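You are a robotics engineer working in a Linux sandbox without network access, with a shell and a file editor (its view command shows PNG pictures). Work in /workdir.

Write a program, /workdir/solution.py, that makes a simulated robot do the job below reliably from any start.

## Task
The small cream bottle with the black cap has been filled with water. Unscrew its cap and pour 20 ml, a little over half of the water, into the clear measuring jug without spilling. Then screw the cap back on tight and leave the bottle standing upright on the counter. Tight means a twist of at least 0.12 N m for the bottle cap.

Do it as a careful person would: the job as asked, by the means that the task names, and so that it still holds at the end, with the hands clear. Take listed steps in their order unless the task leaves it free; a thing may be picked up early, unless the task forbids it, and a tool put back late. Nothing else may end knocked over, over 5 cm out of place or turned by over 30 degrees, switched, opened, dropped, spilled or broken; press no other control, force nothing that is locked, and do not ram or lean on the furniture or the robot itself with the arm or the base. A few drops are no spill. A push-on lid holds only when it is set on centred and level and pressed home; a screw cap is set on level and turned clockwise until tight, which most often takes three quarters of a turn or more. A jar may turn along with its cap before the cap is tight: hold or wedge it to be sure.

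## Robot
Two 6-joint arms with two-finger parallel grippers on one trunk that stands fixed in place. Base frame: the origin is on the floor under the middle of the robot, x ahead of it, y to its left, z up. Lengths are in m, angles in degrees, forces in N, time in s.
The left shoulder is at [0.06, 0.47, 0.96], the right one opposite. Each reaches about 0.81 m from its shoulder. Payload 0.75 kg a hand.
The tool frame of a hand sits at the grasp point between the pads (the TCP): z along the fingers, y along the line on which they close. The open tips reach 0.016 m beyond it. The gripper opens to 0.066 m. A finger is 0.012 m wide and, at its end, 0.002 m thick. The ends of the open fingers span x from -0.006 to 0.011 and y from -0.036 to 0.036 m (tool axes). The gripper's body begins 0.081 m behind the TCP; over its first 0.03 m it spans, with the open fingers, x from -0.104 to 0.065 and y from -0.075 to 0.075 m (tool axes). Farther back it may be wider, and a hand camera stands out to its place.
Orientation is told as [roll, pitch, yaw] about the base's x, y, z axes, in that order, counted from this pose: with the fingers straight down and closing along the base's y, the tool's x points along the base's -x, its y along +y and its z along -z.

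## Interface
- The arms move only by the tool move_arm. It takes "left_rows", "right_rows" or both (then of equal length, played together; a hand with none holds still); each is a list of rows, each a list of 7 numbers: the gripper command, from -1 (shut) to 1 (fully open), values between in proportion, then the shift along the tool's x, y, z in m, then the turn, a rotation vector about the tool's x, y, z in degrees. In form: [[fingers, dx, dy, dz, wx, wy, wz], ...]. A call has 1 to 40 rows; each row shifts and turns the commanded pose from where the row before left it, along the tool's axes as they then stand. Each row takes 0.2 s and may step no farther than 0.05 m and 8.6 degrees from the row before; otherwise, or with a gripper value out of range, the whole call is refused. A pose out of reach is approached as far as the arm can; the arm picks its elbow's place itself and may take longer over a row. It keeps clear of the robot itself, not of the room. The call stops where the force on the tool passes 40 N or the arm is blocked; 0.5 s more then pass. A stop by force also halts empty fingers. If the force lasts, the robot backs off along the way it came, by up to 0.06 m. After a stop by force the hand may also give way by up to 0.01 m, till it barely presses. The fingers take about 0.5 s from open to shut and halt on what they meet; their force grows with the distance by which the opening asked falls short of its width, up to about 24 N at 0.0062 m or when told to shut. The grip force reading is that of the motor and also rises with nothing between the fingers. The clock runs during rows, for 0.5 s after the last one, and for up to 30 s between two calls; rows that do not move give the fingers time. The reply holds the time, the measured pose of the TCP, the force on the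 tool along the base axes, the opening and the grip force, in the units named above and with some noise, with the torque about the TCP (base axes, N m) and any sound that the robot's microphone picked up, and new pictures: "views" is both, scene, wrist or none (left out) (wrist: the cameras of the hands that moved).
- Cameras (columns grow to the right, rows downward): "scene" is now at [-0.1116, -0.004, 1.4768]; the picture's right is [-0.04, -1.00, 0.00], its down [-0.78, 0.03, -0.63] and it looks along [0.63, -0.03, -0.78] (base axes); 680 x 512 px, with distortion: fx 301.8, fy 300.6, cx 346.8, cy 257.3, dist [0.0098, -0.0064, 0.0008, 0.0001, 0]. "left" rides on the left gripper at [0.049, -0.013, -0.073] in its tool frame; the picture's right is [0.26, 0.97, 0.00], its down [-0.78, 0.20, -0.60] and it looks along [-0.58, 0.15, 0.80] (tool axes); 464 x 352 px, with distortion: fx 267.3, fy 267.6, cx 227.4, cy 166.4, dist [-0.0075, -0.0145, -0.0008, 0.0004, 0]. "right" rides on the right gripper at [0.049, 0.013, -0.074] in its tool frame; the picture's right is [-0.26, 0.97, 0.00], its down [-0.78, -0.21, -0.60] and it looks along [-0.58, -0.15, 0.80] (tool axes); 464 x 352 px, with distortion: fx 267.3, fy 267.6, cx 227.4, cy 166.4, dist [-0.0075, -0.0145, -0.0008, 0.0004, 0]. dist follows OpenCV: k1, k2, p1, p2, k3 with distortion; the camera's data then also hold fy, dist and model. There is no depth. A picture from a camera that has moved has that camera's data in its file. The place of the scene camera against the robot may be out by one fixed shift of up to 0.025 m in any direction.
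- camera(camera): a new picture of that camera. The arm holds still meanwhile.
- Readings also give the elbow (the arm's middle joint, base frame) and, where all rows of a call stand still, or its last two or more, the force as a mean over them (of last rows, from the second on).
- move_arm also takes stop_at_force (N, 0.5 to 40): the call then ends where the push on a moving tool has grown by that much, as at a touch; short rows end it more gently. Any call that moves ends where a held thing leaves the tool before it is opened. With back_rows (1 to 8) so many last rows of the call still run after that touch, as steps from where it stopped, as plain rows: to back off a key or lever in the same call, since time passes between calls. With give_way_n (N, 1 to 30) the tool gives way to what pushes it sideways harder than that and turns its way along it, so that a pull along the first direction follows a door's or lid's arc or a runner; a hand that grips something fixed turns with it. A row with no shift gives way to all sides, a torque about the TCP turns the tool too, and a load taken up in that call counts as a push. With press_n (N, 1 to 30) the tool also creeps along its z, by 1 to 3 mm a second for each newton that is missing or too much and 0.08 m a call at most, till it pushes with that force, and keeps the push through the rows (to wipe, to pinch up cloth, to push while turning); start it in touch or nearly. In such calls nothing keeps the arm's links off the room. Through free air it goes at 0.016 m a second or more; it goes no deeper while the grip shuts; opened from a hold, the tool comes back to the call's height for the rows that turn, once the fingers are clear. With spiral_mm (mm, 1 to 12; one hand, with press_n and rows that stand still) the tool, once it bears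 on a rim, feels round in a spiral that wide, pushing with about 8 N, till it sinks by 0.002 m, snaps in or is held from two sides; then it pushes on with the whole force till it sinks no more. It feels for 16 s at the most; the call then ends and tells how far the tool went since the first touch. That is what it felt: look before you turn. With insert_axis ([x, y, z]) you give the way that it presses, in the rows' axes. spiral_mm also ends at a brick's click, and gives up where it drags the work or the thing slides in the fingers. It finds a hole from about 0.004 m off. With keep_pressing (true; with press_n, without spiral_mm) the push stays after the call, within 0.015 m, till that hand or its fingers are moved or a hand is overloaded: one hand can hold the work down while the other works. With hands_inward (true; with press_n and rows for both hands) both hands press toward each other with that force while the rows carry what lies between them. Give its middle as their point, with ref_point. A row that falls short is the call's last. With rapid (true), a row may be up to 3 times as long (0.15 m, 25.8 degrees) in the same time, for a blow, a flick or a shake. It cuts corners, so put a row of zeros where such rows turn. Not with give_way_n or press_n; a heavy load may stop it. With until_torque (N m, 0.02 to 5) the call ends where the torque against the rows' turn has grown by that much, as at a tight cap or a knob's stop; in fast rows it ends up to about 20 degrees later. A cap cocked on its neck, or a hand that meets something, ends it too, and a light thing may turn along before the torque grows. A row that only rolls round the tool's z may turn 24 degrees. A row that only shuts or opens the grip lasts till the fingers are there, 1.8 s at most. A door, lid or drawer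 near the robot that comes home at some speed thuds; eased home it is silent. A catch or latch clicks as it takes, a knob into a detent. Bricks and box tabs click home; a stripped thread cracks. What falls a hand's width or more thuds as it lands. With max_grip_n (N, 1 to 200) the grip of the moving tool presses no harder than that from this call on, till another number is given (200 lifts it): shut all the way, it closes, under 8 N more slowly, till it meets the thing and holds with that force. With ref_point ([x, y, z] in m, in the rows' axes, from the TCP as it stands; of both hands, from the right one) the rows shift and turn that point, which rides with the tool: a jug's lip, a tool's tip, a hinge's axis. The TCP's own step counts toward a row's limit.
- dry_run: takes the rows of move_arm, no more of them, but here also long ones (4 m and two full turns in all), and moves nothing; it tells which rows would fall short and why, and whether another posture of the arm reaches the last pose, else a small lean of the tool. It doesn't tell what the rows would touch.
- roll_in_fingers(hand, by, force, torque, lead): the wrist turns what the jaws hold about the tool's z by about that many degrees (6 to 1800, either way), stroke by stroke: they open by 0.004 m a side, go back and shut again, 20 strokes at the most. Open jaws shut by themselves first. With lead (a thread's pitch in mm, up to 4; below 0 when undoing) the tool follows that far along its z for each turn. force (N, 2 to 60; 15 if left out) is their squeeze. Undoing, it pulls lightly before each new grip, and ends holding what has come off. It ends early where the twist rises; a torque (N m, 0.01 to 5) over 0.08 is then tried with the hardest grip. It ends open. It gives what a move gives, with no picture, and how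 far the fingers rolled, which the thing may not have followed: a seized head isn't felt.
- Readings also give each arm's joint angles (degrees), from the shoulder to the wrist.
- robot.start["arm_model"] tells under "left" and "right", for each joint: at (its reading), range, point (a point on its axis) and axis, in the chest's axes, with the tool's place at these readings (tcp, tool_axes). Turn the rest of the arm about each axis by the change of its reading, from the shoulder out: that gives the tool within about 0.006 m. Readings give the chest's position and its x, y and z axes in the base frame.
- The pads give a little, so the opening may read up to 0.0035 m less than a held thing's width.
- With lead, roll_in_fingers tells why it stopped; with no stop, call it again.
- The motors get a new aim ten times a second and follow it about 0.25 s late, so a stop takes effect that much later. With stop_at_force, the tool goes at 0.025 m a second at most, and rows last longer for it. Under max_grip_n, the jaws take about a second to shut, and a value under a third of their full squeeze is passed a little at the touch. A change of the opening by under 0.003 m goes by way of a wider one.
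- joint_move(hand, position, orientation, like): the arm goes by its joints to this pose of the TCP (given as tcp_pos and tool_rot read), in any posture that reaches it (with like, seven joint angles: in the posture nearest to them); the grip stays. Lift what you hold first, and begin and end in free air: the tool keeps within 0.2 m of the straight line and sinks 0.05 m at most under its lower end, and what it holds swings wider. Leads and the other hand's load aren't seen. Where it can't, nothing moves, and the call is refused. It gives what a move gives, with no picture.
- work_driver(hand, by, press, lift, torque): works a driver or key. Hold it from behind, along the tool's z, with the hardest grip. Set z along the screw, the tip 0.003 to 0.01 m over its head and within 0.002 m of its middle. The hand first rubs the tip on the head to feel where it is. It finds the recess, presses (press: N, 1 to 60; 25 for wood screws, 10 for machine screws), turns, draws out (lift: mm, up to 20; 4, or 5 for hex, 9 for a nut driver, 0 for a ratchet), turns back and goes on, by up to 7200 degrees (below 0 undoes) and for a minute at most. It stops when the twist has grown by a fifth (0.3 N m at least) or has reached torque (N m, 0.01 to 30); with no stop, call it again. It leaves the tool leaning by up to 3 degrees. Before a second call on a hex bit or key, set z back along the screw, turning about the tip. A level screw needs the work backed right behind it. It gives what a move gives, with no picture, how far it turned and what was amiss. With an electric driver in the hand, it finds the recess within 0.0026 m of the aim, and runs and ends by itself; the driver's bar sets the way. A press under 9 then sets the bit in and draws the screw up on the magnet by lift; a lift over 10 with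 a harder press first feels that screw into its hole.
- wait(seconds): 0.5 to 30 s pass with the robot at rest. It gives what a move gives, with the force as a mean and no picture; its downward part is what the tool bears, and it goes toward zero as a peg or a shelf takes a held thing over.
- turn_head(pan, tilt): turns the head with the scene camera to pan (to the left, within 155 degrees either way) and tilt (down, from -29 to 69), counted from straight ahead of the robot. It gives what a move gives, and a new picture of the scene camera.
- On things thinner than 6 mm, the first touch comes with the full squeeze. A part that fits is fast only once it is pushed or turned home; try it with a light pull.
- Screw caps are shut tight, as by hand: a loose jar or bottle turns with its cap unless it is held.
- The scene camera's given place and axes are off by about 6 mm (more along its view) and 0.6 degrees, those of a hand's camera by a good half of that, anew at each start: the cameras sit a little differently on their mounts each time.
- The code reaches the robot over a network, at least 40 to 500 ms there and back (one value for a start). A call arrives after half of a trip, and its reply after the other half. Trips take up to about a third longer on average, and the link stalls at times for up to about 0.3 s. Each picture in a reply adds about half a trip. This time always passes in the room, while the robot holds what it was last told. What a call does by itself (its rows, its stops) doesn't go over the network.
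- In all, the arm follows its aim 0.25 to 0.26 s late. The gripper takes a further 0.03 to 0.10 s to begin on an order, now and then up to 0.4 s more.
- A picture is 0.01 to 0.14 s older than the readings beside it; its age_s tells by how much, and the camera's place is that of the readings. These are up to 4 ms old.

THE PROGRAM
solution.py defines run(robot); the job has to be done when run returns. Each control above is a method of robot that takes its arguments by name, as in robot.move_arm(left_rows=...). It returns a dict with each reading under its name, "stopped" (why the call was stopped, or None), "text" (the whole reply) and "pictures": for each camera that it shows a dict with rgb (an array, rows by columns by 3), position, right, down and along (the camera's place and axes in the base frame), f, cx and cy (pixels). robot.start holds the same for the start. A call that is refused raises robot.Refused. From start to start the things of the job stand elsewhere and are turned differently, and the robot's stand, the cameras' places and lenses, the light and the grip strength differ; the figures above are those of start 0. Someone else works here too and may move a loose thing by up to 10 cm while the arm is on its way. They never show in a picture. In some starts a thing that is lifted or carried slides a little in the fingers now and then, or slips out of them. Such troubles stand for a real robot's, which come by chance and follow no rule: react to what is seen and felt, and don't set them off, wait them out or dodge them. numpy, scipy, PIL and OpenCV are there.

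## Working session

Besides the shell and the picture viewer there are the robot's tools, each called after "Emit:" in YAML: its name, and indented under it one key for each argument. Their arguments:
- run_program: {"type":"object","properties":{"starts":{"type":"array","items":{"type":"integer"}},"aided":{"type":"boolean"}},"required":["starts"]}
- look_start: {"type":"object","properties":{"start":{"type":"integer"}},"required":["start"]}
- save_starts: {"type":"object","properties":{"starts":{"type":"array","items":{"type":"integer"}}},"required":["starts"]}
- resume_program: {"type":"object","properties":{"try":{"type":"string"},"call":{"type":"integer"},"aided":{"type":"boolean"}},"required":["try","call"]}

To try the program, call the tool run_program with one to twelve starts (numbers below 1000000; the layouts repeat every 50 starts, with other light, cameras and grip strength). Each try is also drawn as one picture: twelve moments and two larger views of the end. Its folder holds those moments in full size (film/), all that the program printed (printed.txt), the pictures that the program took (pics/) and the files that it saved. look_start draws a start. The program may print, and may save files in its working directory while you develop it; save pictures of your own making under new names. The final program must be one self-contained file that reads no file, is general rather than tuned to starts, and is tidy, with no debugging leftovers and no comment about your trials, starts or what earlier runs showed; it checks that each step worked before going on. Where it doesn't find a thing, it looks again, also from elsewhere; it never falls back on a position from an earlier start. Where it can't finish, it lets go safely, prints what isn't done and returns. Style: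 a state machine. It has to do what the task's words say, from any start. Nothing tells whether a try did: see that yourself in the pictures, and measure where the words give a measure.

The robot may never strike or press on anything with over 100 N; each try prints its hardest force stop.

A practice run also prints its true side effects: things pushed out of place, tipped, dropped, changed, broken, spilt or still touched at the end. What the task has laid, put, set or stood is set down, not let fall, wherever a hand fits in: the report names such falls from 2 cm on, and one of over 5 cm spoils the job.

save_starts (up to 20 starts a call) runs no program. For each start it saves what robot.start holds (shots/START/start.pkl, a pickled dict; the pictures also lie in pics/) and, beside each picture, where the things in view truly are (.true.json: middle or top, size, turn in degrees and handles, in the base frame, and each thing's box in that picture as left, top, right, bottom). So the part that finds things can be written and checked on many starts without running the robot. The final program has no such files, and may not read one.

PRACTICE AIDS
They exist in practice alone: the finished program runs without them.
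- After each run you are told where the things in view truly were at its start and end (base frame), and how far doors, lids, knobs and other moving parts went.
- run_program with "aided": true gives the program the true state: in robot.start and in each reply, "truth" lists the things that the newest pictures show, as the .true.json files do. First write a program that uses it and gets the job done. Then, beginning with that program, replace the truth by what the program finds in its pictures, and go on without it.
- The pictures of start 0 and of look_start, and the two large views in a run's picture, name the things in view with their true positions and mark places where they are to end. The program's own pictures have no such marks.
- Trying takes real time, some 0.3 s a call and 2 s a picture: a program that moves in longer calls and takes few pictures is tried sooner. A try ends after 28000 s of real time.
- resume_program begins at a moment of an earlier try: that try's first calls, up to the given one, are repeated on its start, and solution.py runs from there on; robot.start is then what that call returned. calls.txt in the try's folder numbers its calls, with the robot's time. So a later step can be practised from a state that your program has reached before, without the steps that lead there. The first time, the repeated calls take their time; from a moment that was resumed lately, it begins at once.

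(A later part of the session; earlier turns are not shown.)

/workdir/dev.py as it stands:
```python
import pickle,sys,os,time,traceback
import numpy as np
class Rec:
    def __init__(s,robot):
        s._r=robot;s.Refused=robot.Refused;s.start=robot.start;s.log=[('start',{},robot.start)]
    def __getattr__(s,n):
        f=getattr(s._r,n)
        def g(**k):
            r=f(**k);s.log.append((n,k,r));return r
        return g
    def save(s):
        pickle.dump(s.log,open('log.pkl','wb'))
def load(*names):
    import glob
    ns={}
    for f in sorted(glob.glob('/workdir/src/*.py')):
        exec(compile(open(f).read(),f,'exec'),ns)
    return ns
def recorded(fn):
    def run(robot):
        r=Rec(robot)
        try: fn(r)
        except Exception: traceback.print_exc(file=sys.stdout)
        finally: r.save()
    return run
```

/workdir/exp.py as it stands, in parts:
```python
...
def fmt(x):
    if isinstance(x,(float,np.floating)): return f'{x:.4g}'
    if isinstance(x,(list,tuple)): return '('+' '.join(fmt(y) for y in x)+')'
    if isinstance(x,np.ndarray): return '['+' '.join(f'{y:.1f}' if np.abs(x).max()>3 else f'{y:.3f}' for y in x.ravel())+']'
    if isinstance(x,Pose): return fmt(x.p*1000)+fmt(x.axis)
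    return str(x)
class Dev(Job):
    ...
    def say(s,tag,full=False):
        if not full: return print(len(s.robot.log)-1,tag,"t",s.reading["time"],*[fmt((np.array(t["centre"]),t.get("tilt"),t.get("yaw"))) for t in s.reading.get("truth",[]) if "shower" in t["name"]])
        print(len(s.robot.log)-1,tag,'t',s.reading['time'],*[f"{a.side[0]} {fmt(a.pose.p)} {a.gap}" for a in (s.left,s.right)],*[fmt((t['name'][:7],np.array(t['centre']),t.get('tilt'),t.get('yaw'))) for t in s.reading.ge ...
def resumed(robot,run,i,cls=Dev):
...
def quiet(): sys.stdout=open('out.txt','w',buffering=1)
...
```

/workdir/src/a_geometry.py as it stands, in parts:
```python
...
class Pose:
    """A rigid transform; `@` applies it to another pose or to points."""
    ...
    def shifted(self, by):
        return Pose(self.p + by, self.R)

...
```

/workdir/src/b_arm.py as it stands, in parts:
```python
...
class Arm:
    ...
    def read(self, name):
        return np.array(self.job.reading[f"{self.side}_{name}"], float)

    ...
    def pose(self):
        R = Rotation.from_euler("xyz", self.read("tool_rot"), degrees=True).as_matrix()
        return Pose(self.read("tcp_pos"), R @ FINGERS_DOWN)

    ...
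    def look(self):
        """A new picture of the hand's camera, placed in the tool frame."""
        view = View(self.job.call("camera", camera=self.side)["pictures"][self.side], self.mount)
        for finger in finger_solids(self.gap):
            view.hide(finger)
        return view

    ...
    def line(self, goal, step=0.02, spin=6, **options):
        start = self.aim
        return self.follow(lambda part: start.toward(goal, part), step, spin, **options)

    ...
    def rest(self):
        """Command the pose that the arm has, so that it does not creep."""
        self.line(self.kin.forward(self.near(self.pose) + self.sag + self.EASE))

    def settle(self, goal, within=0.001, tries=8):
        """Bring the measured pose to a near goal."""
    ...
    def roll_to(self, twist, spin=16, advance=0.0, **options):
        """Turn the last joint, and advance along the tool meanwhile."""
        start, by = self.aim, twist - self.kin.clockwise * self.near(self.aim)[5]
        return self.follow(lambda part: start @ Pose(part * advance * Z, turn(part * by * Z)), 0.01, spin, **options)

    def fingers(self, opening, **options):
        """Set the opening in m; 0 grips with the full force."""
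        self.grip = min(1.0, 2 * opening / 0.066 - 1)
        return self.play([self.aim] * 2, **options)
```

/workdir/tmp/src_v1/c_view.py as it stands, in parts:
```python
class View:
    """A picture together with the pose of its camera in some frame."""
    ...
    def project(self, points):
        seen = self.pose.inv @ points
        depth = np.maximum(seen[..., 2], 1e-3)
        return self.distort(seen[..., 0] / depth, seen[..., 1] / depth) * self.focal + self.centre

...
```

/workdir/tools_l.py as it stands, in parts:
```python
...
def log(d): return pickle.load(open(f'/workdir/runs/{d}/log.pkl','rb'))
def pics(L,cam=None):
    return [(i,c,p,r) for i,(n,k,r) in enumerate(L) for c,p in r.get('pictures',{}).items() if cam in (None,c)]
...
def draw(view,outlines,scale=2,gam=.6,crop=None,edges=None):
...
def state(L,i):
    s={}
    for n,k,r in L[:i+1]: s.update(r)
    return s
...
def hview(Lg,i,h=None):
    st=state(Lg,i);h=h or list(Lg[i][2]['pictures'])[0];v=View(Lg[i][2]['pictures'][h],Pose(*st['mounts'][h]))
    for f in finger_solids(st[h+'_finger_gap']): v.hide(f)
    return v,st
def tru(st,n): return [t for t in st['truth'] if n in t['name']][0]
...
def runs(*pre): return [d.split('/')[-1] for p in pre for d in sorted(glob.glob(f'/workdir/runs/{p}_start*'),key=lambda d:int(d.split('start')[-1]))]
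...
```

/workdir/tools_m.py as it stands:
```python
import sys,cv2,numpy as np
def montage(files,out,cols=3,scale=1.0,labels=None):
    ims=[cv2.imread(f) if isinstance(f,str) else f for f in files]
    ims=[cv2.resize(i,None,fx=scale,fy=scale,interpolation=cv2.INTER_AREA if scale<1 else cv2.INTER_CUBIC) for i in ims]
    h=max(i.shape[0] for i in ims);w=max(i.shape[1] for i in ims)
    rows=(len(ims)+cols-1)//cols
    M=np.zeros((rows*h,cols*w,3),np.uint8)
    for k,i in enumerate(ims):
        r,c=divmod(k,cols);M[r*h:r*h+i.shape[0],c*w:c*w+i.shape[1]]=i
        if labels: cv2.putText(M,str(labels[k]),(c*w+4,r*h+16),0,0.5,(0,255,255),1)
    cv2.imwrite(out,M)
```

View /workdir/tmp/a.png

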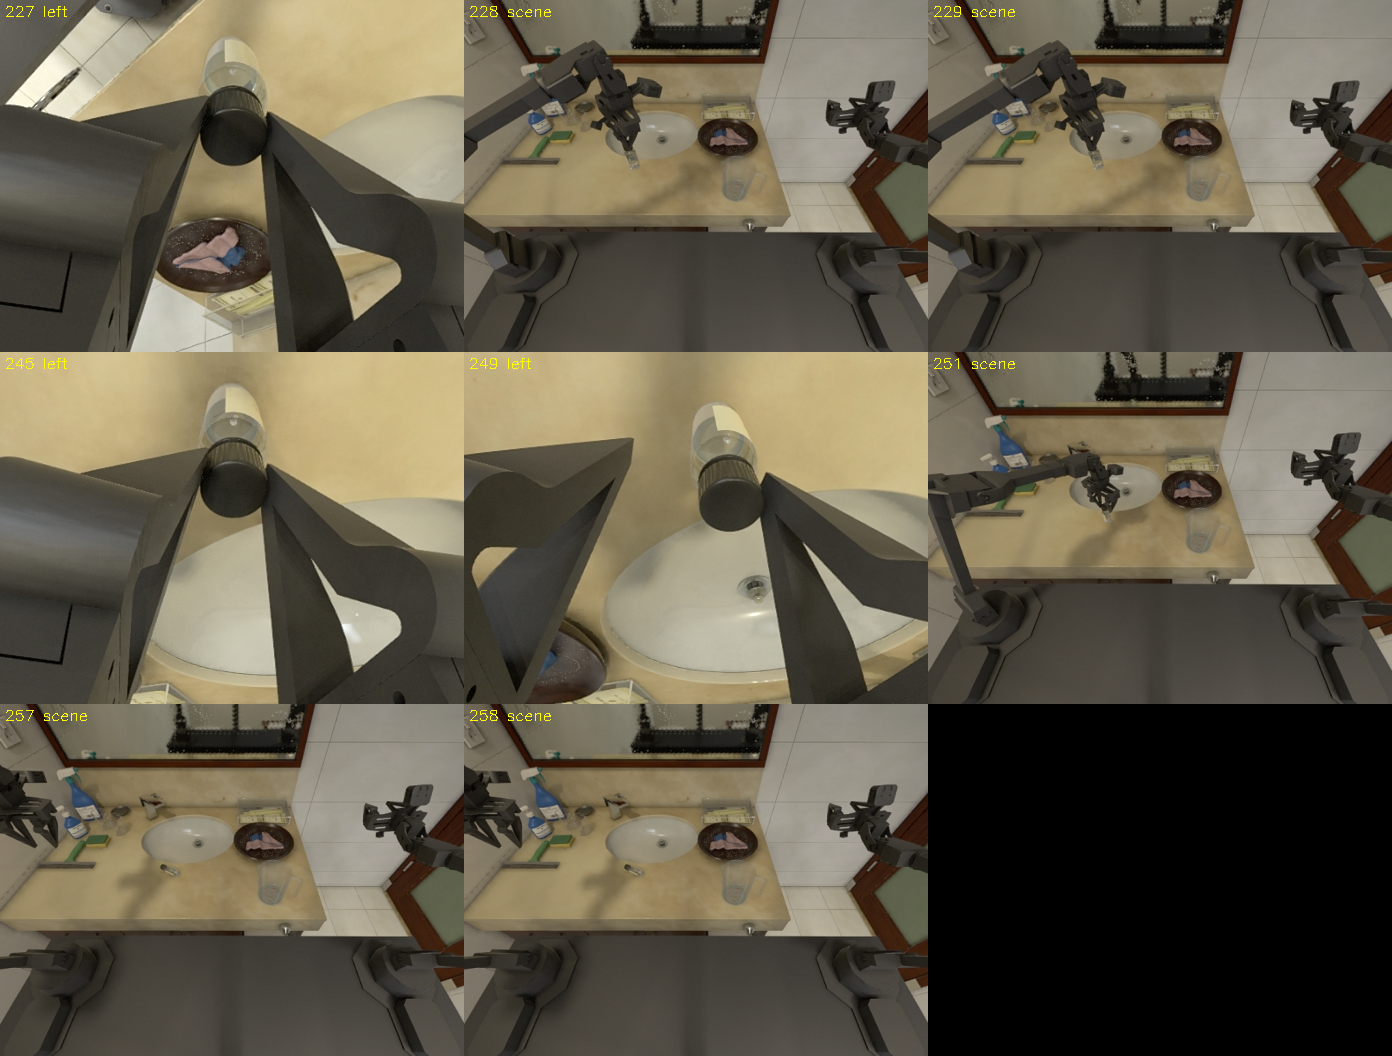

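```bash
cd /workdir; cat > tmp/x.py <<'E'
from tools_l import *
Lg=log('028_start29')
ims=[]
ids=[i for i,c,p,r in pics(Lg,'left') if i>=180]
print(ids)
for i in ids:
    v,st=hview(Lg,i)
    ims.append(draw(v,[],4,.45,(170,30,130,160)))
montage(ims,'tmp/a.png',4,1,[str(i) for i in ids])
for i in range(196,252):
    st=state(Lg,i)
    print(i,Lg[i][0][:5],st['left_finger_gap'],st['left_finger_force'],st['left_ft_force'],st['left_torque'],[ (t['centre'],t.get('tilt')) for t in Lg[i][2].get('truth',[]) if 'shower' in t['name']], [l for l in Lg[i][2]['text'].split('\n') if 'sound' in l])
E
./py tmp/x.py
```

```text
[181, 188, 194, 227, 245, 249]
196 move_ 0.0502 0.1 [0.8, -4.1, 2.4] [0.0, -0.09, 0.03] [([0.287, 0.18, 1.078], 2)] []
197 move_ 0.0502 0.0 [-5.4, 5.0, -8.2] [-0.26, -0.32, 0.05] [([0.287, 0.18, 1.078], 2)] []
198 move_ 0.0502 0.1 [-4.9, 6.3, -9.2] [-0.23, -0.32, 0.06] [([0.287, 0.18, 1.078], 2)] []
199 move_ 0.0502 0.0 [-2.3, 2.6, -3.0] [-0.09, -0.18, 0.09] [([0.287, 0.18, 1.078], 2)] []
200 move_ 0.0502 0.0 [-1.6, 1.3, -3.2] [-0.06, -0.23, 0.04] [([0.287, 0.18, 1.078], 2)] []
201 move_ 0.0502 0.0 [-2.3, 1.7, -2.9] [-0.12, -0.17, 0.02] [([0.287, 0.18, 1.078], 2)] []
202 move_ 0.0223 22.9 [-2.6, 1.8, -0.6] [-0.13, -0.21, 0.05] [([0.287, 0.18, 1.079], 2)] []
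203 move_ 0.0223 23.2 [-2.3, 1.4, 0.1] [0.03, -0.26, 0.11] [([0.287, 0.18, 1.079], 2)] []
204 move_ 0.0223 23.1 [2.0, -1.6, 0.4] [0.04, -0.21, 0.05] [([0.287, 0.18, 1.079], 2)] []
205 move_ 0.0223 22.8 [-2.3, 1.4, -0.2] [0.04, -0.29, 0.08] [([0.287, 0.18, 1.079], 2)] []
206 move_ 0.0223 22.9 [0.8, -3.6, 4.0] [0.35, -0.02, 0.11] [([0.286, 0.18, 1.079], 2)] []
207 move_ 0.0223 23.1 [-1.3, 1.4, 0.2] [0.07, -0.25, 0.05] [([0.286, 0.18, 1.079], 2)] []
208 move_ 0.0223 23.2 [-1.7, 1.8, -0.3] [0.0, -0.28, 0.07] [([0.286, 0.181, 1.079], 2)] []
209 move_ 0.0223 22.8 [-2.3, 1.4, -0.4] [0.0, -0.25, 0.06] [([0.286, 0.181, 1.08], 2)] []
210 move_ 0.0223 22.9 [-1.9, 0.7, -0.2] [0.0, -0.23, 0.07] [([0.285, 0.181, 1.08], 2)] []
211 move_ 0.0223 23.2 [-1.3, 0.5, -0.3] [-0.31, -0.29, 0.11] [([0.285, 0.181, 1.08], 2)] []
212 move_ 0.0223 23.4 [-1.6, -0.2, -0.5] [-0.26, -0.2, 0.22] [([0.285, 0.181, 1.08], 2)] []
213 move_ 0.0223 23.3 [-7.7, 7.1, -6.6] [-0.42, -0.42, 0.27] [([0.285, 0.181, 1.08], 2)] []
214 move_ 0.0223 23.0 [5.0, -8.0, 7.0] [0.3, 0.12, 0.27] [([0.285, 0.181, 1.08], 2)] []
215 move_ 0.0223 23.4 [4.0, -5.8, 6.5] [0.07, 0.29, 0.25] [([0.285, 0.181, 1.08], 2)] []
216 move_ 0.0223 23.2 [0.9, -3.5, 1.0] [0.07, -0.08, 0.32] [([0.285, 0.181, 1.08], 2)] []
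217 move_ 0.0223 22.7 [-4.1, 4.8, -3.5] [-0.42, -0.35, 0.28] [([0.285, 0.181, 1.08], 2)] []
218 move_ 0.0223 22.7 [-4.2, 5.0, -3.3] [-0.42, -0.36, 0.27] [([0.285, 0.181, 1.08], 2)] []
219 move_ 0.0223 23.4 [5.4, -7.7, 7.4] [0.29, 0.03, 0.31] [([0.285, 0.181, 1.08], 2)] []
220 move_ 0.0223 23.4 [3.2, -5.3, 5.3] [0.06, 0.28, 0.44] [([0.285, 0.181, 1.08], 2)] []
221 move_ 0.0223 22.9 [-6.7, 8.5, -11.4] [-0.52, -0.21, 0.35] [([0.285, 0.181, 1.08], 2)] []
222 move_ 0.0223 23.1 [-5.4, 6.9, -9.6] [-0.55, -0.23, 0.35] [([0.285, 0.181, 1.08], 2)] []
223 move_ 0.0223 23.0 [-2.1, 3.6, -3.5] [-0.24, -0.07, -0.03] [([0.285, 0.181, 1.081], 2)] []
224 move_ 0.0223 22.7 [-0.7, 3.0, -3.3] [-0.16, -0.05, 0.03] [([0.285, 0.181, 1.081], 2)] []
225 move_ 0.0223 22.9 [-1.0, 2.8, -1.7] [-0.15, -0.01, 0.02] [([0.285, 0.181, 1.081], 2)] []
226 move_ 0.0223 23.1 [2.8, -5.0, 5.1] [0.32, 0.15, 0.03] [([0.285, 0.182, 1.081], 2)] []
227 camer 0.0223 23.1 [2.8, -5.0, 5.1] [0.32, 0.15, 0.03] [([0.285, 0.182, 1.081], 2)] []
228 turn_ 0.0223 22.7 [2.9, -4.1, 4.3] [0.29, 0.12, 0.03] [([0.285, 0.182, 1.081], 2)] []
229 turn_ 0.0223 23.6 [-1.9, 2.1, -0.9] [0.09, -0.02, 0.07] [([0.285, 0.182, 1.081], 2)] []
230 move_ 0.0223 22.2 [-18.2, 9.5, -5.0] [0.24, 0.18, 0.04] [([0.448, 0.219, 1.029], 2)] []
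231 move_ 0.0223 22.6 [10.2, -7.1, 4.4] [0.26, 0.3, -0.01] [([0.451, 0.217, 0.915], 2)] []
232 move_ 0.0223 23.1 [3.6, -2.2, 5.5] [0.17, 0.37, 0.03] [([0.453, 0.216, 0.902], 3)] []
233 move_ 0.0223 23.4 [2.2, -1.9, 6.7] [0.08, 0.39, 0.04] [([0.451, 0.217, 0.888], 2)] []
234 move_ 0.0223 23.6 [-5.7, 3.6, 0.3] [-0.29, -0.29, 0.01] [([0.451, 0.218, 0.887], 2)] []
235 move_ 0.0223 23.1 [2.4, -1.4, 6.8] [0.14, 0.37, 0.05] [([0.453, 0.217, 0.876], 2)] []
236 move_ 0.0223 22.7 [1.6, -2.2, 6.4] [0.16, 0.38, 0.03] [([0.453, 0.217, 0.872], 2)] []
237 move_ 0.0223 22.8 [2.1, -1.9, 5.2] [0.18, 0.4, 0.07] [([0.453, 0.217, 0.868], 2)] []
238 move_ 0.0223 23.0 [3.0, -1.4, 6.1] [0.19, 0.41, 0.02] [([0.453, 0.217, 0.864], 2)] []
239 move_ 0.0223 22.5 [3.8, -2.1, 6.1] [0.16, 0.37, 0.03] [([0.452, 0.217, 0.859], 2)] []
240 move_ 0.0223 23.0 [0.6, -0.6, 5.9] [0.18, 0.37, -0.01] [([0.453, 0.217, 0.855], 2)] []
241 move_ 0.0223 22.8 [2.9, -1.2, 6.0] [0.17, 0.34, 0.03] [([0.453, 0.217, 0.852], 2)] []
242 move_ 0.0223 23.0 [-0.3, 1.6, 3.5] [0.14, 0.35, -0.01] [([0.453, 0.217, 0.847], 2)] []
243 move_ 0.0223 22.9 [3.1, -2.4, 8.2] [0.23, 0.44, 0.03] [([0.453, 0.217, 0.845], 2)] []
244 move_ 0.0223 23.6 [7.1, -4.1, 14.7] [0.28, 0.52, 0.01] [([0.454, 0.216, 0.845], 1)] []
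245 camer 0.0223 23.6 [7.1, -4.1, 14.7] [0.28, 0.52, 0.01] [([0.454, 0.216, 0.845], 1)] []
246 move_ 0.0223 23.4 [5.1, -5.3, 7.9] [0.25, 0.25, 0.02] [([0.454, 0.216, 0.845], 1)] []
247 move_ 0.0505 0.0 [-4.1, 1.2, -1.1] [0.05, -0.07, 0.01] [([0.462, 0.227, 0.845], 2)] []
248 move_ 0.0505 0.0 [-0.8, -0.2, -9.0] [-0.29, -0.29, 0.04] [([0.46, 0.23, 0.875], 2)] []
249 camer 0.0505 0.0 [-0.8, -0.2, -9.0] [-0.29, -0.29, 0.04] [([0.46, 0.229, 0.875], 2)] []
250 wait 0.0505 0.1 [2.6, -1.3, -8.9] [-0.22, -0.23, 0.02] [([0.46, 0.229, 0.876], 2)] []
251 turn_ 0.0505 0.1 [2.6, -2.9, -7.0] [-0.25, -0.21, 0.05] [([0.461, 0.229, 0.877], 2)] []
```

View /workdir/tmp/a.png

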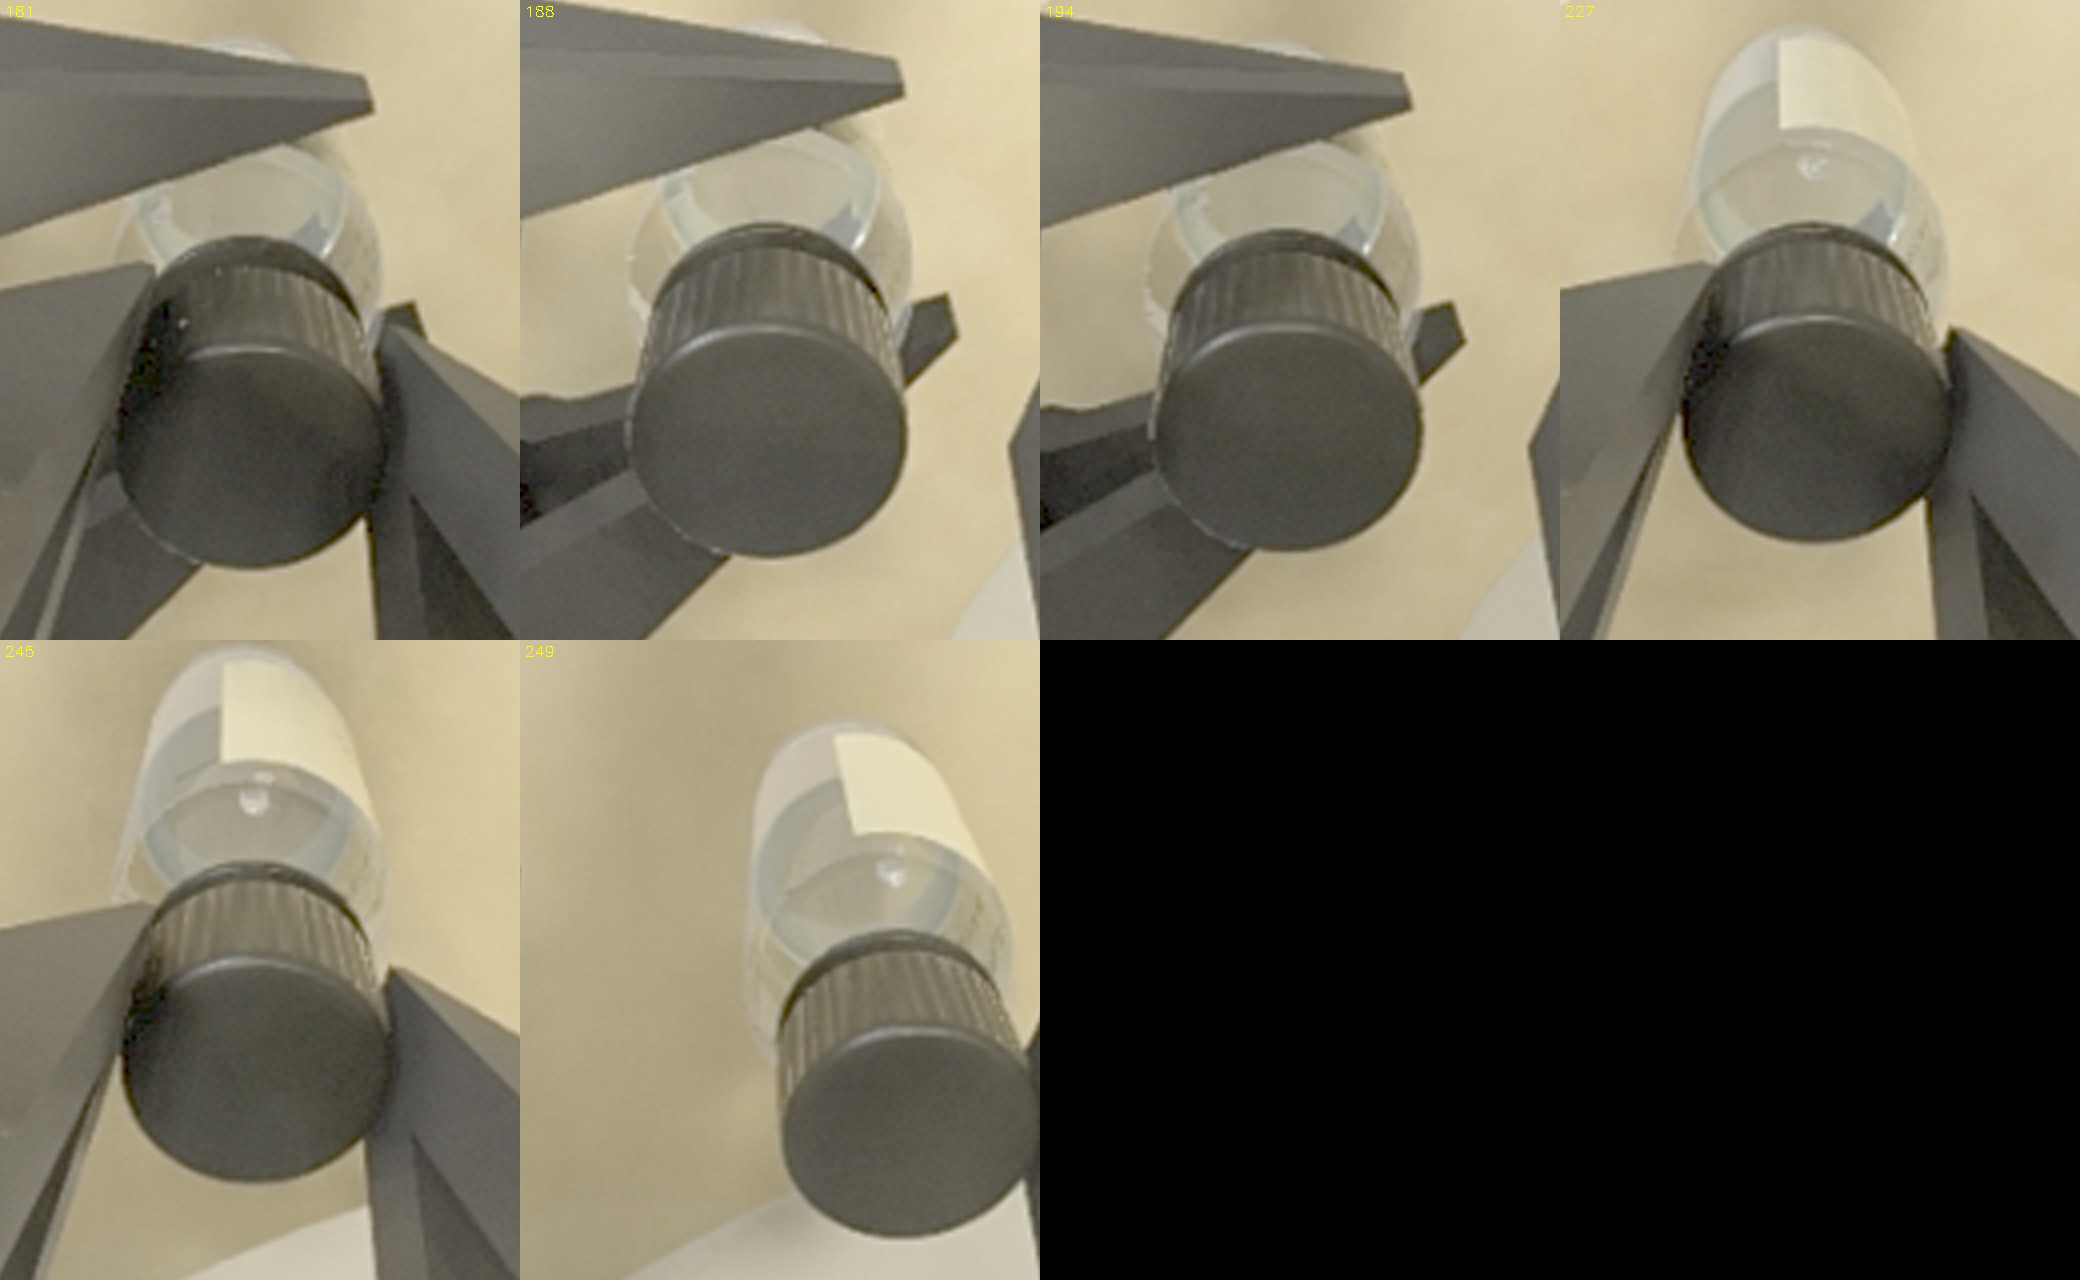

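```bash
cd /workdir; cat > solution.py <<'E'
import sys;sys.path.insert(0,'/workdir')
import exp,dev
from exp import *
@dev.recorded
def run(robot):
    exp.quiet()
    j=resumed(robot,'028_start29',246)
    h=j.left
    st=j.reading
    h.aim=Pose(*st['aims']['left'])
    def show(t): j.say(t,True); print('   ',h.read('ft_force'))
    show('begin')
    h.fingers(0.05);show('open');h.look()
    h.fingers(0.066);show('wide');h.look()
    h.roll_to(h.twist+20,4);show('roll');h.look()
    h.roll_to(h.twist-40,4);show('roll');h.look()
    h.roll_to(h.twist+20,4);show('roll');h.look()
    h.line(h.aim.shifted(-0.012*Z),0.003);show('down');h.look()
    h.line(h.aim.shifted(0.025*Z),0.003);show('up');h.look()
E
```

```text
(no output)
```

Emit:
resume_program:
  try: "028_start29"
  call: 246
  aided: true

```text
start 29: the program ran to its end; ended at 543 s after 14 calls; force stops 0; side effects: none; picture: runs/029_start29/film.png
truly, at the start (base frame, m): shower gel bottle middle [0.446, 0.226, 0.845], turned -101.0 degrees; measuring jug middle [0.363, -0.162, 0.872], turned -107.0 degrees; bottle cap middle [0.446, 0.226, 0.886], turned -101.0 degrees
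truly, at the end (base frame, m): shower gel bottle middle [0.455, 0.217, 0.845], turned 138.0 degrees; measuring jug middle [0.363, -0.162, 0.872], turned -107.0 degrees; bottle cap middle [0.455, 0.217, 0.886], turned 45.0 degrees; cleaning cloth middle [0.686, -0.145, 0.818]; round tray middle [0.692, -0.145, 0.815], turned -90.0 degrees
```

```bash
cd /workdir; cat runs/029_start29/out.txt | cut -c1-250; cat runs/029_start29/printed.txt | tail -5; tail -18 runs/029_start29/calls.txt
```

```text
246 begin t 526.0 l [0.453 0.218 0.897] 0.0221 r [0.479 -0.470 1.132] 0.0654 (shower  [0.454 0.216 0.845] 1 139) (measuri [0.363 -0.162 0.872] 0 -107) (bottle  [0.453 0.216 0.886] 2 44)
    [ 4.7 -3.7  8.5]
247 open t 520.7 l [0.453 0.218 0.897] 0.0506 r [0.479 -0.470 1.132] 0.0654 (shower  [0.455 0.217 0.845] 0 138) (measuri [0.363 -0.162 0.872] 0 -107) (bottle  [0.455 0.217 0.886] 0 45)
    [-3.9  0.7 -0.1]
249 wide t 522.8 l [0.454 0.219 0.897] 0.066 r [0.479 -0.470 1.133] 0.0654 (shower  [0.455 0.217 0.845] 0 138) (measuri [0.363 -0.162 0.872] 0 -107) (bottle  [0.455 0.217 0.886] 0 45)
    [ 5.7 -3.4  2.6]
251 roll t 526.4 l [0.453 0.219 0.895] 0.066 r [0.479 -0.470 1.133] 0.0654 (shower  [0.455 0.217 0.845] 0 138) (measuri [0.363 -0.162 0.872] 0 -107) (bottle  [0.455 0.217 0.886] 0 45)
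    [ 0.8 -1.   2.4]
253 roll t 531.0 l [0.453 0.219 0.895] 0.066 r [0.479 -0.470 1.133] 0.0654 (shower  [0.455 0.217 0.845] 0 138) (measuri [0.363 -0.162 0.872] 0 -107) (bottle  [0.455 0.217 0.886] 0 45)
    [0.8 0.7 0.5]
255 roll t 534.5 l [0.453 0.220 0.895] 0.066 r [0.478 -0.470 1.133] 0.0654 (shower  [0.455 0.217 0.845] 0 138) (measuri [0.363 -0.162 0.872] 0 -107) (bottle  [0.455 0.217 0.886] 0 45)
    [ 3.2 -2.1  3.5]
257 down t 537.6 l [0.454 0.219 0.887] 0.066 r [0.478 -0.470 1.133] 0.0654 (shower  [0.455 0.217 0.845] 0 138) (measuri [0.363 -0.162 0.872] 0 -107) (bottle  [0.455 0.217 0.886] 0 45)
    [ 2.4 -1.5  5.7]
259 up t 541.8 l [0.450 0.221 0.894] 0.066 r [0.478 -0.470 1.133] 0.0654 (shower  [0.455 0.217 0.845] 0 138) (measuri [0.363 -0.162 0.872] 0 -107) (bottle  [0.455 0.217 0.886] 0 45)
    [-5.1  2.2 -7. ]
243 514.1 s move_arm
244 516.4 s move_arm
245 516.9 s camera
246 518.6 s move_arm
247 520.7 s move_arm
248 521.0 s camera
249 522.8 s move_arm
250 523.3 s camera
251 526.4 s move_arm
252 526.9 s camera
253 531.0 s move_arm
254 531.4 s camera
255 534.5 s move_arm
256 534.9 s camera
257 537.6 s move_arm
258 538.1 s camera
259 541.8 s move_arm
260 542.2 s camera
```

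```bash
cd /workdir; cat > solution.py <<'E'
import sys;sys.path.insert(0,'/workdir')
import exp,dev
from exp import *
@dev.recorded
def run(robot):
    exp.quiet()
    j=resumed(robot,'028_start29',246)
    h=j.left
    st=j.reading
    h.aim=Pose(*st['aims']['left'])
    rng=np.random.default_rng(1)
    def cap(): return np.array([t for t in j.reading['truth'] if 'cap' in t['name']][0]['centre'])
    def tilt(): return [t for t in j.reading['truth'] if 'shower' in t['name']][0]['tilt']
    off=h.pose.p-cap()
    h.fingers(0.05)
    for k in range(70):
        if tilt()>20: break
        h.roll_to(rng.uniform(-40,40))
        h.settle(Pose(cap()+off+rng.normal(0,.001,3),h.pose.R),0.001,3)
        h.fingers(0);g=h.gap
        a=h.aim
        h.line(a.shifted(np.r_[rng.normal(0,.003,2),-rng.uniform(0.004,0.016)]),0.004);F=h.read('ft_force');g2=h.gap
        h.rest()
        c=cap();h.fingers(0.05);d=cap()-c
        print(len(robot.log)-1,k,g,g2,F,fmt(d*1000),tilt())
        if np.linalg.norm(d)>0.008:
            print('STUCK');h.look()
            def show(t): print('  ',t,fmt(h.pose.inv@cap()*1000),tilt(),h.read('ft_force'))
            show('open')
            h.roll_to(h.twist+25,4);show('roll')
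            h.roll_to(h.twist-50,4);show('roll')
            h.roll_to(h.twist+25,4);show('roll')
            h.line(h.aim.shifted(-0.012*Z),0.003);show('down')
            h.fingers(0.04);show('narrow')
            h.fingers(0.06);show('wide')
E
```

```text
(no output)
```

Emit:
resume_program:
  try: "028_start29"
  call: 246
  aided: true

```text
start 29: the program ran to its end; ended at 1496 s after 545 calls; force stops 0; side effects: gel tipped; picture: runs/030_start29/film.png
truly, at the start (base frame, m): shower gel bottle middle [0.446, 0.226, 0.845], turned -101.0 degrees; measuring jug middle [0.363, -0.162, 0.872], turned -107.0 degrees; bottle cap middle [0.446, 0.226, 0.886], turned -101.0 degrees
truly, at the end (base frame, m): shower gel bottle middle [0.765, 0.222, 0.684], turned 104.0 degrees; measuring jug middle [0.363, -0.162, 0.872], turned -107.0 degrees; cleaning cloth middle [0.686, -0.145, 0.818]; round tray middle [0.692, -0.145, 0.815], turned -90.0 degrees; basin stopper middle [0.853, 0.227, 0.669], slid to 0.013 (shut 0.0, open 0.013); shower cap sachet middle [0.906, -0.094, 0.808]
truly, parts that move: basin stopper slides from 0 (shut) to 13 (open) mm: 13 at the start, 13 to 13 on the way, 13 at the end
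```

```bash
cd /workdir; cat runs/030_start29/out.txt | cut -c1-250
```

```text
256 0 0.0224 0.0224 [ 0.7 -1.  13.7] [0.000 0.000 0.000] 0
265 1 0.0228 0.0225 [ 4.3 -2.8 15.3] [-5.0 1.0 0.0] 0
274 2 0.0228 0.0228 [11.9 -6.2 13.4] [-1.000 0.000 0.000] 0
282 3 0.0225 0.0225 [12.3 -6.4 12.1] [1.000 -1.000 0.000] 0
291 4 0.022 0.022 [ 9.2 -9.8 15.2] [-1.000 -1.000 0.000] 0
300 5 0.0232 0.0232 [-1.7  1.6  9.7] [-1.0 3.0 0.0] 0
309 6 0.0226 0.0226 [10.4 -5.8 14.1] [0.000 0.000 0.000] 0
317 7 0.0232 0.0232 [ 9.3 -8.2 15.6] [-2.000 3.000 0.000] 0
324 8 0.0231 0.0231 [ 7.2 -5.5 14.2] [1.000 2.000 0.000] 0
332 9 0.0234 0.0234 [-14.   10.5   1.7] [-1.000 1.000 0.000] 0
341 10 0.0225 0.0225 [ 8.9 -7.5 16.8] [-1.000 2.000 0.000] 0
350 11 0.0229 0.023 [ 0.6 -0.6 11.5] [0.0 3.0 0.0] 0
359 12 0.0231 0.0231 [ 5.4 -3.  11.6] [-2.000 1.000 0.000] 0
368 13 0.0226 0.0226 [14.  -5.6 14. ] [2.000 1.000 0.000] 0
377 14 0.0229 0.0229 [10.6 -7.3 12.7] [1.000 1.000 0.000] 0
385 15 0.023 0.023 [ 5.6 -3.4  6.2] [1.000 2.000 0.000] 0
394 16 0.023 0.0229 [12.4 -9.2 11.7] [-1.000 0.000 0.000] 0
401 17 0.0228 0.0228 [ 11.9 -12.    8.9] [1.000 0.000 0.000] 0
409 18 0.0228 0.023 [11.9 -7.2 14.1] [-3.0 1.0 0.0] 0
418 19 0.0229 0.0229 [10.2 -4.3  4.8] [1.000 0.000 0.000] 0
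427 20 0.023 0.023 [ 8.1 -5.1 15.5] [-3.0 3.0 0.0] 0
436 21 0.0225 0.0225 [ 6.3 -2.5  4.8] [1.000 1.000 0.000] 0
444 22 0.0231 0.0231 [11.6 -7.2 13.8] [1.0 3.0 0.0] 0
453 23 0.0229 0.023 [ 9.5 -8.   8.2] [0.000 2.000 0.000] 0
461 24 0.0242 0.0238 [ 9.2 -6.  10.8] [-2.000 1.000 0.000] 0
469 25 0.0232 0.0232 [13.6 -9.2  8.3] [1.000 -1.000 0.000] 0
477 26 0.0236 0.0236 [-11.4   8.4   8. ] [-1.0 3.0 0.0] 0
486 27 0.0228 0.0228 [-1.9  0.2  4.6] [1.000 1.000 0.000] 0
495 28 0.0231 0.0231 [ 2.9 -0.4  9.7] [0.000 -1.000 0.000] 0
504 29 0.0234 0.0234 [ 4.5 -3.  10. ] [0.000 2.000 0.000] 0
513 30 0.0229 0.0225 [10.7 -7.3 14.7] [-2.0 4.0 0.0] 0
521 31 0.0228 0.0228 [ 6.2 -3.9 10. ] [0.000 2.000 0.000] 0
529 32 0.0229 0.0229 [13.7 -8.3 12. ] [0.000 1.000 0.000] 0
537 33 0.0247 0.0246 [16.4 -9.7  6.3] [0.000 -1.000 0.000] 0
544 34 0.0238 0.0238 [ 6.  -4.   5.5] [1.000 2.000 0.000] 0
551 35 0.0239 0.0238 [-4.2  3.4  8.1] [-1.000 1.000 0.000] 0
560 36 0.0239 0.0239 [-7.   3.8  8.8] [1.000 2.000 0.000] 0
569 37 0.0249 0.0248 [-13.3   9.7  10. ] [-2.0 5.0 0.0] 0
578 38 0.0238 0.0238 [-15.3   9.   -0.1] [1.000 1.000 0.000] 0
587 39 0.0245 0.0244 [11.8 -8.7 10.2] [0.000 1.000 0.000] 0
595 40 0.0231 0.0231 [11.9 -8.1 12.1] [-1.000 1.000 0.000] 0
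603 41 0.024 0.024 [ 2.9 -1.4  4. ] [2.000 2.000 0.000] 0
612 42 0.0242 0.0242 [13.2 -8.5 11.4] [0.000 1.000 0.000] 0
620 43 0.0228 0.0228 [13.3 -7.4 10.1] [1.000 0.000 0.000] 0
629 44 0.0235 0.0235 [ 13.2 -10.5   6.9] [0.000 -1.000 0.000] 0
638 45 0.0247 0.0247 [-10.    6.3   2.8] [-1.0 4.0 0.0] 0
645 46 0.0226 0.0225 [ 5.7 -4.7 11.1] [2.0 4.0 0.0] 0
654 47 0.0231 0.0229 [11.9 -8.1 13.4] [-2.000 -1.000 0.000] 0
661 48 0.024 0.0239 [14.3 -8.4  9.4] [1.000 2.000 0.000] 0
670 49 0.0227 0.0227 [ 2.1 -1.8  6.1] [3.0 2.0 -1.0] 0
679 50 0.0242 0.0242 [ 3.3 -1.7  9.4] [0.000 1.000 0.000] 0
687 51 0.0249 0.025 [13.8 -8.  12.2] [-2.0 3.0 0.0] 0
696 52 0.0222 0.0222 [-12.8   9.5   3.3] [1.000 -1.000 0.000] 0
705 53 0.0226 0.023 [-14.9  12.    6.7] [0.000 2.000 0.000] 0
714 54 0.0245 0.0245 [ 11.3 -10.4  11.8] [-1.000 1.000 0.000] 0
723 55 0.0245 0.0245 [-6.4  2.3  2.5] [2.000 2.000 -2.000] 0
732 56 0.0245 0.0244 [-2.2  2.8  6.5] [2.000 1.000 0.000] 0
741 57 0.0241 0.0241 [14.6 -8.9  8.3] [0.0 3.0 0.0] 0
750 58 0.0255 0.0255 [-14.6   9.4   5.7] [-1.000 0.000 0.000] 0
759 59 0.0239 0.0239 [ 0.7 -2.1  6.3] [2.000 0.000 0.000] 0
767 60 0.0234 0.0233 [12.2 -8.8  6.5] [0.000 0.000 0.000] 0
775 61 0.0229 0.023 [ 15.2 -11.5   7.5] [0.000 1.000 0.000] 0
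784 WORDS ['heard: thud']
784 62 0.0254 0.0254 [ 5.5 -4.1  7.1] [232.0 103.0 -205.0] 96
STUCK
   open [-125.0 157.9 261.2] 95 [ 3.4 -1.3  0.9]
   roll [-48.6 192.3 261.9] 95 [-0.3  0.9 -0.3]
   roll [-176.7 86.2 262.9] 95 [ 3.7 -1.7  0.2]
   roll [-125.5 153.9 262.6] 95 [-2.2  0.8 -1.7]
   down [-121.3 156.5 260.2] 95 [ 5.3 -3.9  3.7]
   narrow [-120.6 157.0 259.5] 95 [ 5.1 -2.7  3.7]
   wide [-121.1 156.8 259.2] 95 [ 3.8 -2.4  1.2]
```

```bash
cd /workdir; grep -n "jug\|Setback" runs/028_start55/out.txt | cut -c1-120 | head -50; grep -c "no jug" runs/028_*/out.txt runs/022_*/out.txt | tr '\n' ' '
```

```text
2:7 jug [0.509 -0.376 0.800] -0.02339
6:11 jug [0.507 -0.376 0.800] -0.02464
41:120 == go_to_jug t 196.8 ([0.276 0.189 1.078] 3 150)
42:123 no jug
43:125 jug [0.514 -0.379 0.800] -0.01778
48:128 jug [0.510 -0.378 0.800] -0.02153
49:132 jug [0.509 -0.376 0.800] -0.02321
54:138 jug [0.509 -0.376 0.800] -0.02311
59:146 no jug
60:154 no jug
61:Setback in pour: the jug was not found.
64:158 == go_to_jug t 313.9 ([0.277 0.188 1.083] 6 150)
65:161 no jug
66:164 no jug
71:168 jug [0.507 -0.373 0.800] -0.02338
72:174 jug [0.511 -0.378 0.800] -0.0246
77:180 jug [0.508 -0.376 0.800] -0.02387
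82:188 jug [0.512 -0.379 0.800] -0.02388
87:196 no jug
88:204 no jug
89:Setback in pour: the jug was not found.
92:208 == go_to_jug t 464.7 ([0.275 0.189 1.081] 6 150)
93:211 no jug
94:214 no jug
95:218 no jug
100:223 jug [0.507 -0.376 0.800] -0.02983
101:229 jug [0.510 -0.378 0.800] -0.02687
130:343 no jug
runs/028_start27/out.txt:2 runs/028_start28/out.txt:1 runs/028_start29/out.txt:0 runs/028_start53/out.txt:0 runs/028_start54/out.txt:1 runs/028_start55/out.txt:11 runs/028_start56/out.txt:4 runs/028_start57/out.txt:0 runs/028_start59/out.txt:1 runs/028_start61/out.txt:1 runs/028_start62/out.txt:0 runs/028_start64/out.txt:1 runs/022_start15/out.txt:0 runs/022_start16/out.txt:0 runs/022_start17/out.txt:1 runs/022_start18/out.txt:1 runs/022_start19/out.txt:0 runs/022_start20/out.txt:0 runs/022_start21/out.txt:0 runs/022_start22/out.txt:1 runs/022_start23/out.txt:3 runs/022_start24/out.txt:1 runs/022_start25/out.txt:1 runs/022_start26/out.txt:0 
```

```bash
cd /workdir; cat > tmp/x.py <<'E'
from tools_l import *
ims=[];lab=[]
for d,ids in (('028_start55',[7,122,123,132,144,145,146,148,149,150,151,343]),('028_start56',None)):
    Lg=log(d)
    if ids is None:
        no=[int(l.split()[0]) for l in open(f'runs/{d}/out.txt') if 'no jug' in l];print(no)
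        ids=[7]+no
    J=np.array(tru(Lg[0][2],'jug')['centre'])
    for i in ids:
        if 'scene' not in Lg[i][2]['pictures']: continue
        v=View(Lg[i][2]['pictures']['scene']);u=v.project(J)
        ims.append(draw(v,[],3,.7,(u[0]-60,u[1]-55,120,110)));lab.append(f'{d[-2:]} {i}')
montage(ims,'tmp/a.png',6,1,lab)
E
./py tmp/x.py
```

```text
[90, 99, 107, 114]
```

View /workdir/tmp/a.png

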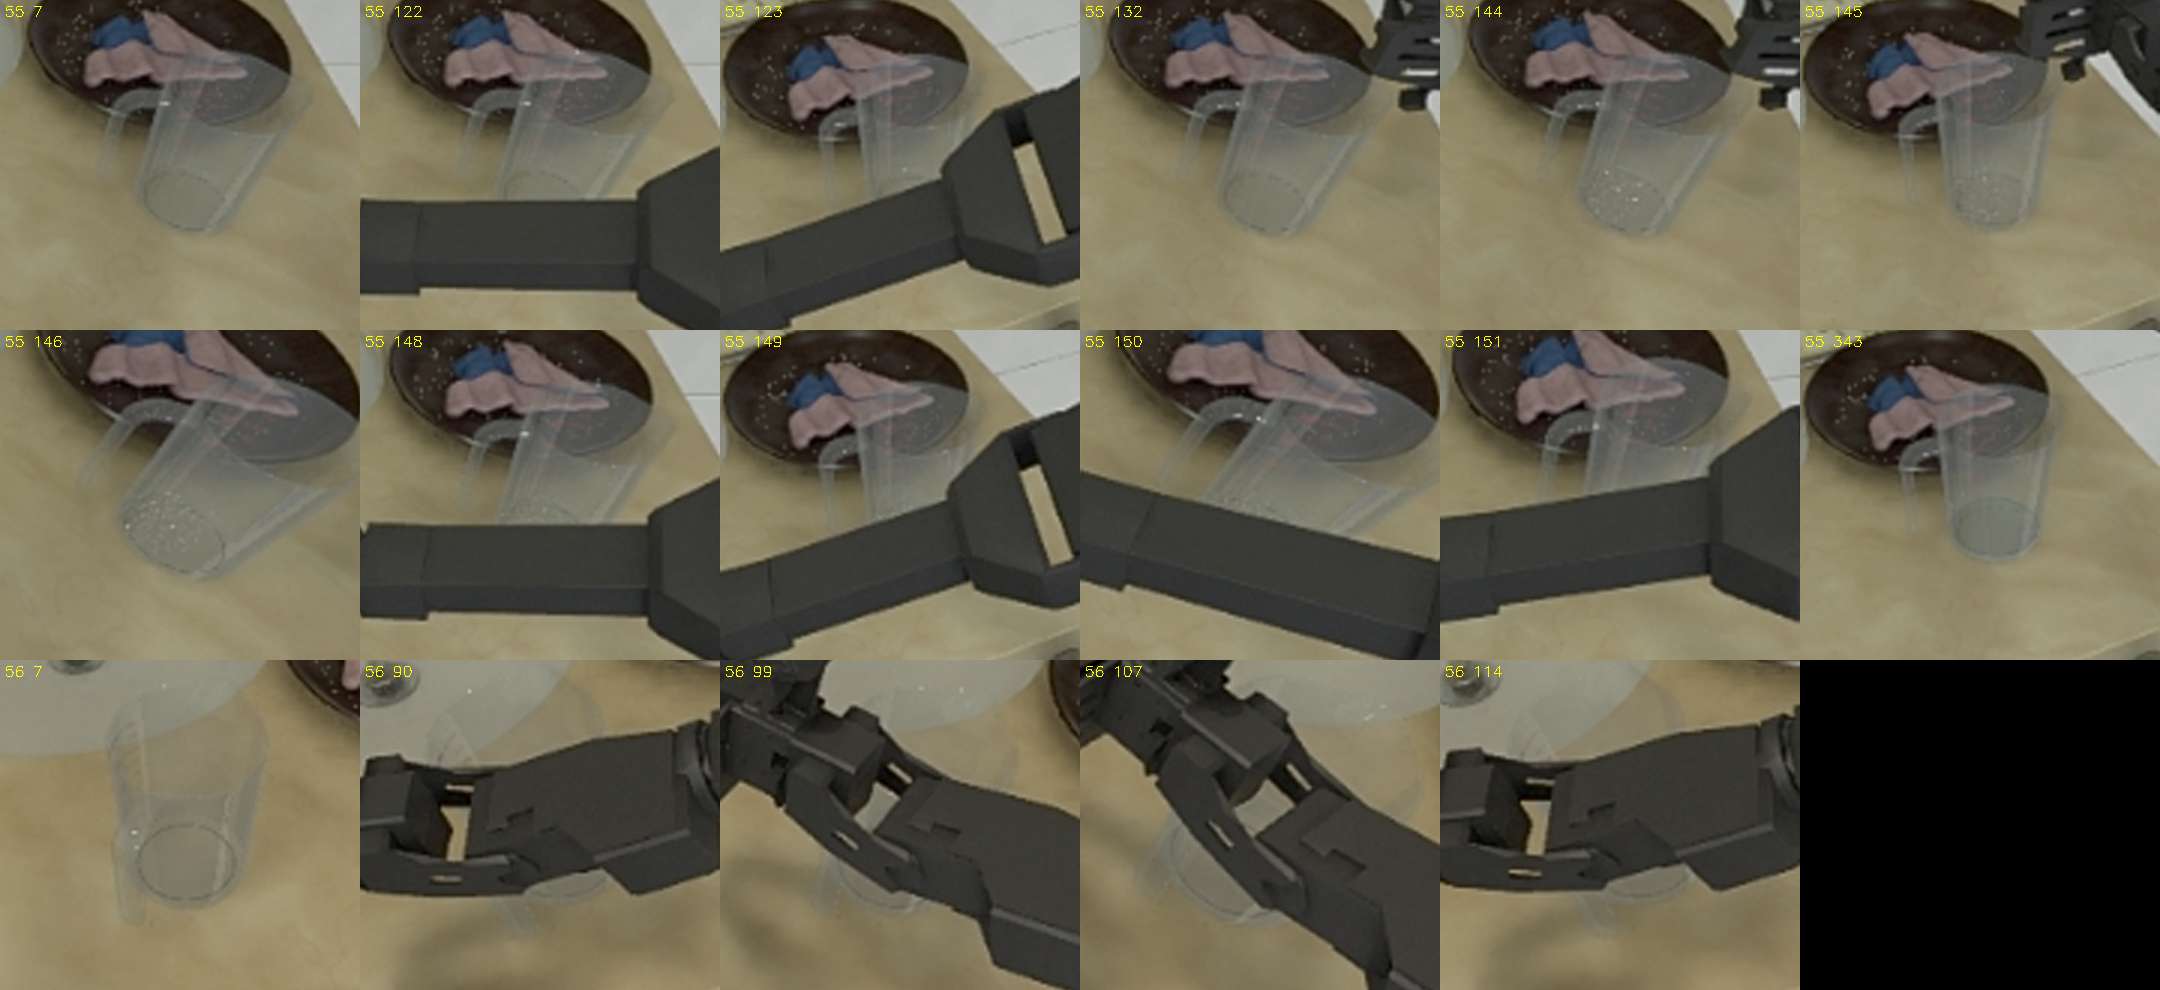

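```bash
cd /workdir; grep -n "jug\|Setback\|hand error\|poured" runs/028_start56/out.txt | cut -c1-120; nproc
cat > tmp/jugset.py <<'E'
from tools_l import *
out=[]
for d in runs('021','022','027','028'):
    Lg=log(d);st={}
    for i,(n,k,r) in enumerate(Lg):
        st.update(r)
        if 'scene' in r.get('pictures',{}) and i>0:
            t=[t for t in r.get('truth',[]) if 'jug' in t['name']]
            if t: J=t[0]['centre']
            elif i<9: J=tru(Lg[0][2],'jug')['centre']
            out.append(dict(run=d,i=i,pic=r['pictures']['scene'],jug=np.array(J),seen=bool(t),head=k,right=st['right_joint angles'],left=st['left_joint angles']))
pickle.dump(out,open('tmp/jugset.pkl','wb'));print(len(out))
E
./py tmp/jugset.py
```

```text
2:7 jug [0.422 0.000 0.800] -0.02099
6:11 jug [0.422 0.000 0.800] -0.02068
30:87 == go_to_jug t 134.3 ([0.281 0.190 1.079] 3 152)
31:90 no jug
32:92 jug [0.421 0.000 0.800] -0.02179
33:93 hand error [-16.8 0.2 0.0]
37:96 poured 2.813e-13
38:99 no jug
39:107 no jug
40:Setback in pour: the jug was not found.
43:111 == go_to_jug t 194.4 ([0.281 0.189 1.085] 2 152)
44:114 no jug
45:116 jug [0.423 0.000 0.800] -0.0195
46:117 hand error [-14.6 -0.7 0.0]
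49:118 poured -0.5068
50:119 jug [0.421 0.000 0.800] -0.0216
51:122 jug [0.420 0.000 0.800] -0.02251
55:127 poured 3.041
56:128 jug [0.421 0.000 0.800] -0.02205
60:133 poured 9.882
61:134 jug [0.419 0.000 0.800] -0.02433
65:139 poured 16.09
66:140 jug [0.419 -0.000 0.800] -0.0238
70:145 poured 18.75
71:146 jug [0.420 0.000 0.800] -0.02348
75:151 poured 20.14
100:248 jug [0.420 0.000 0.800] -0.02273
106:Done; poured 20.8 ml.
2
703
```

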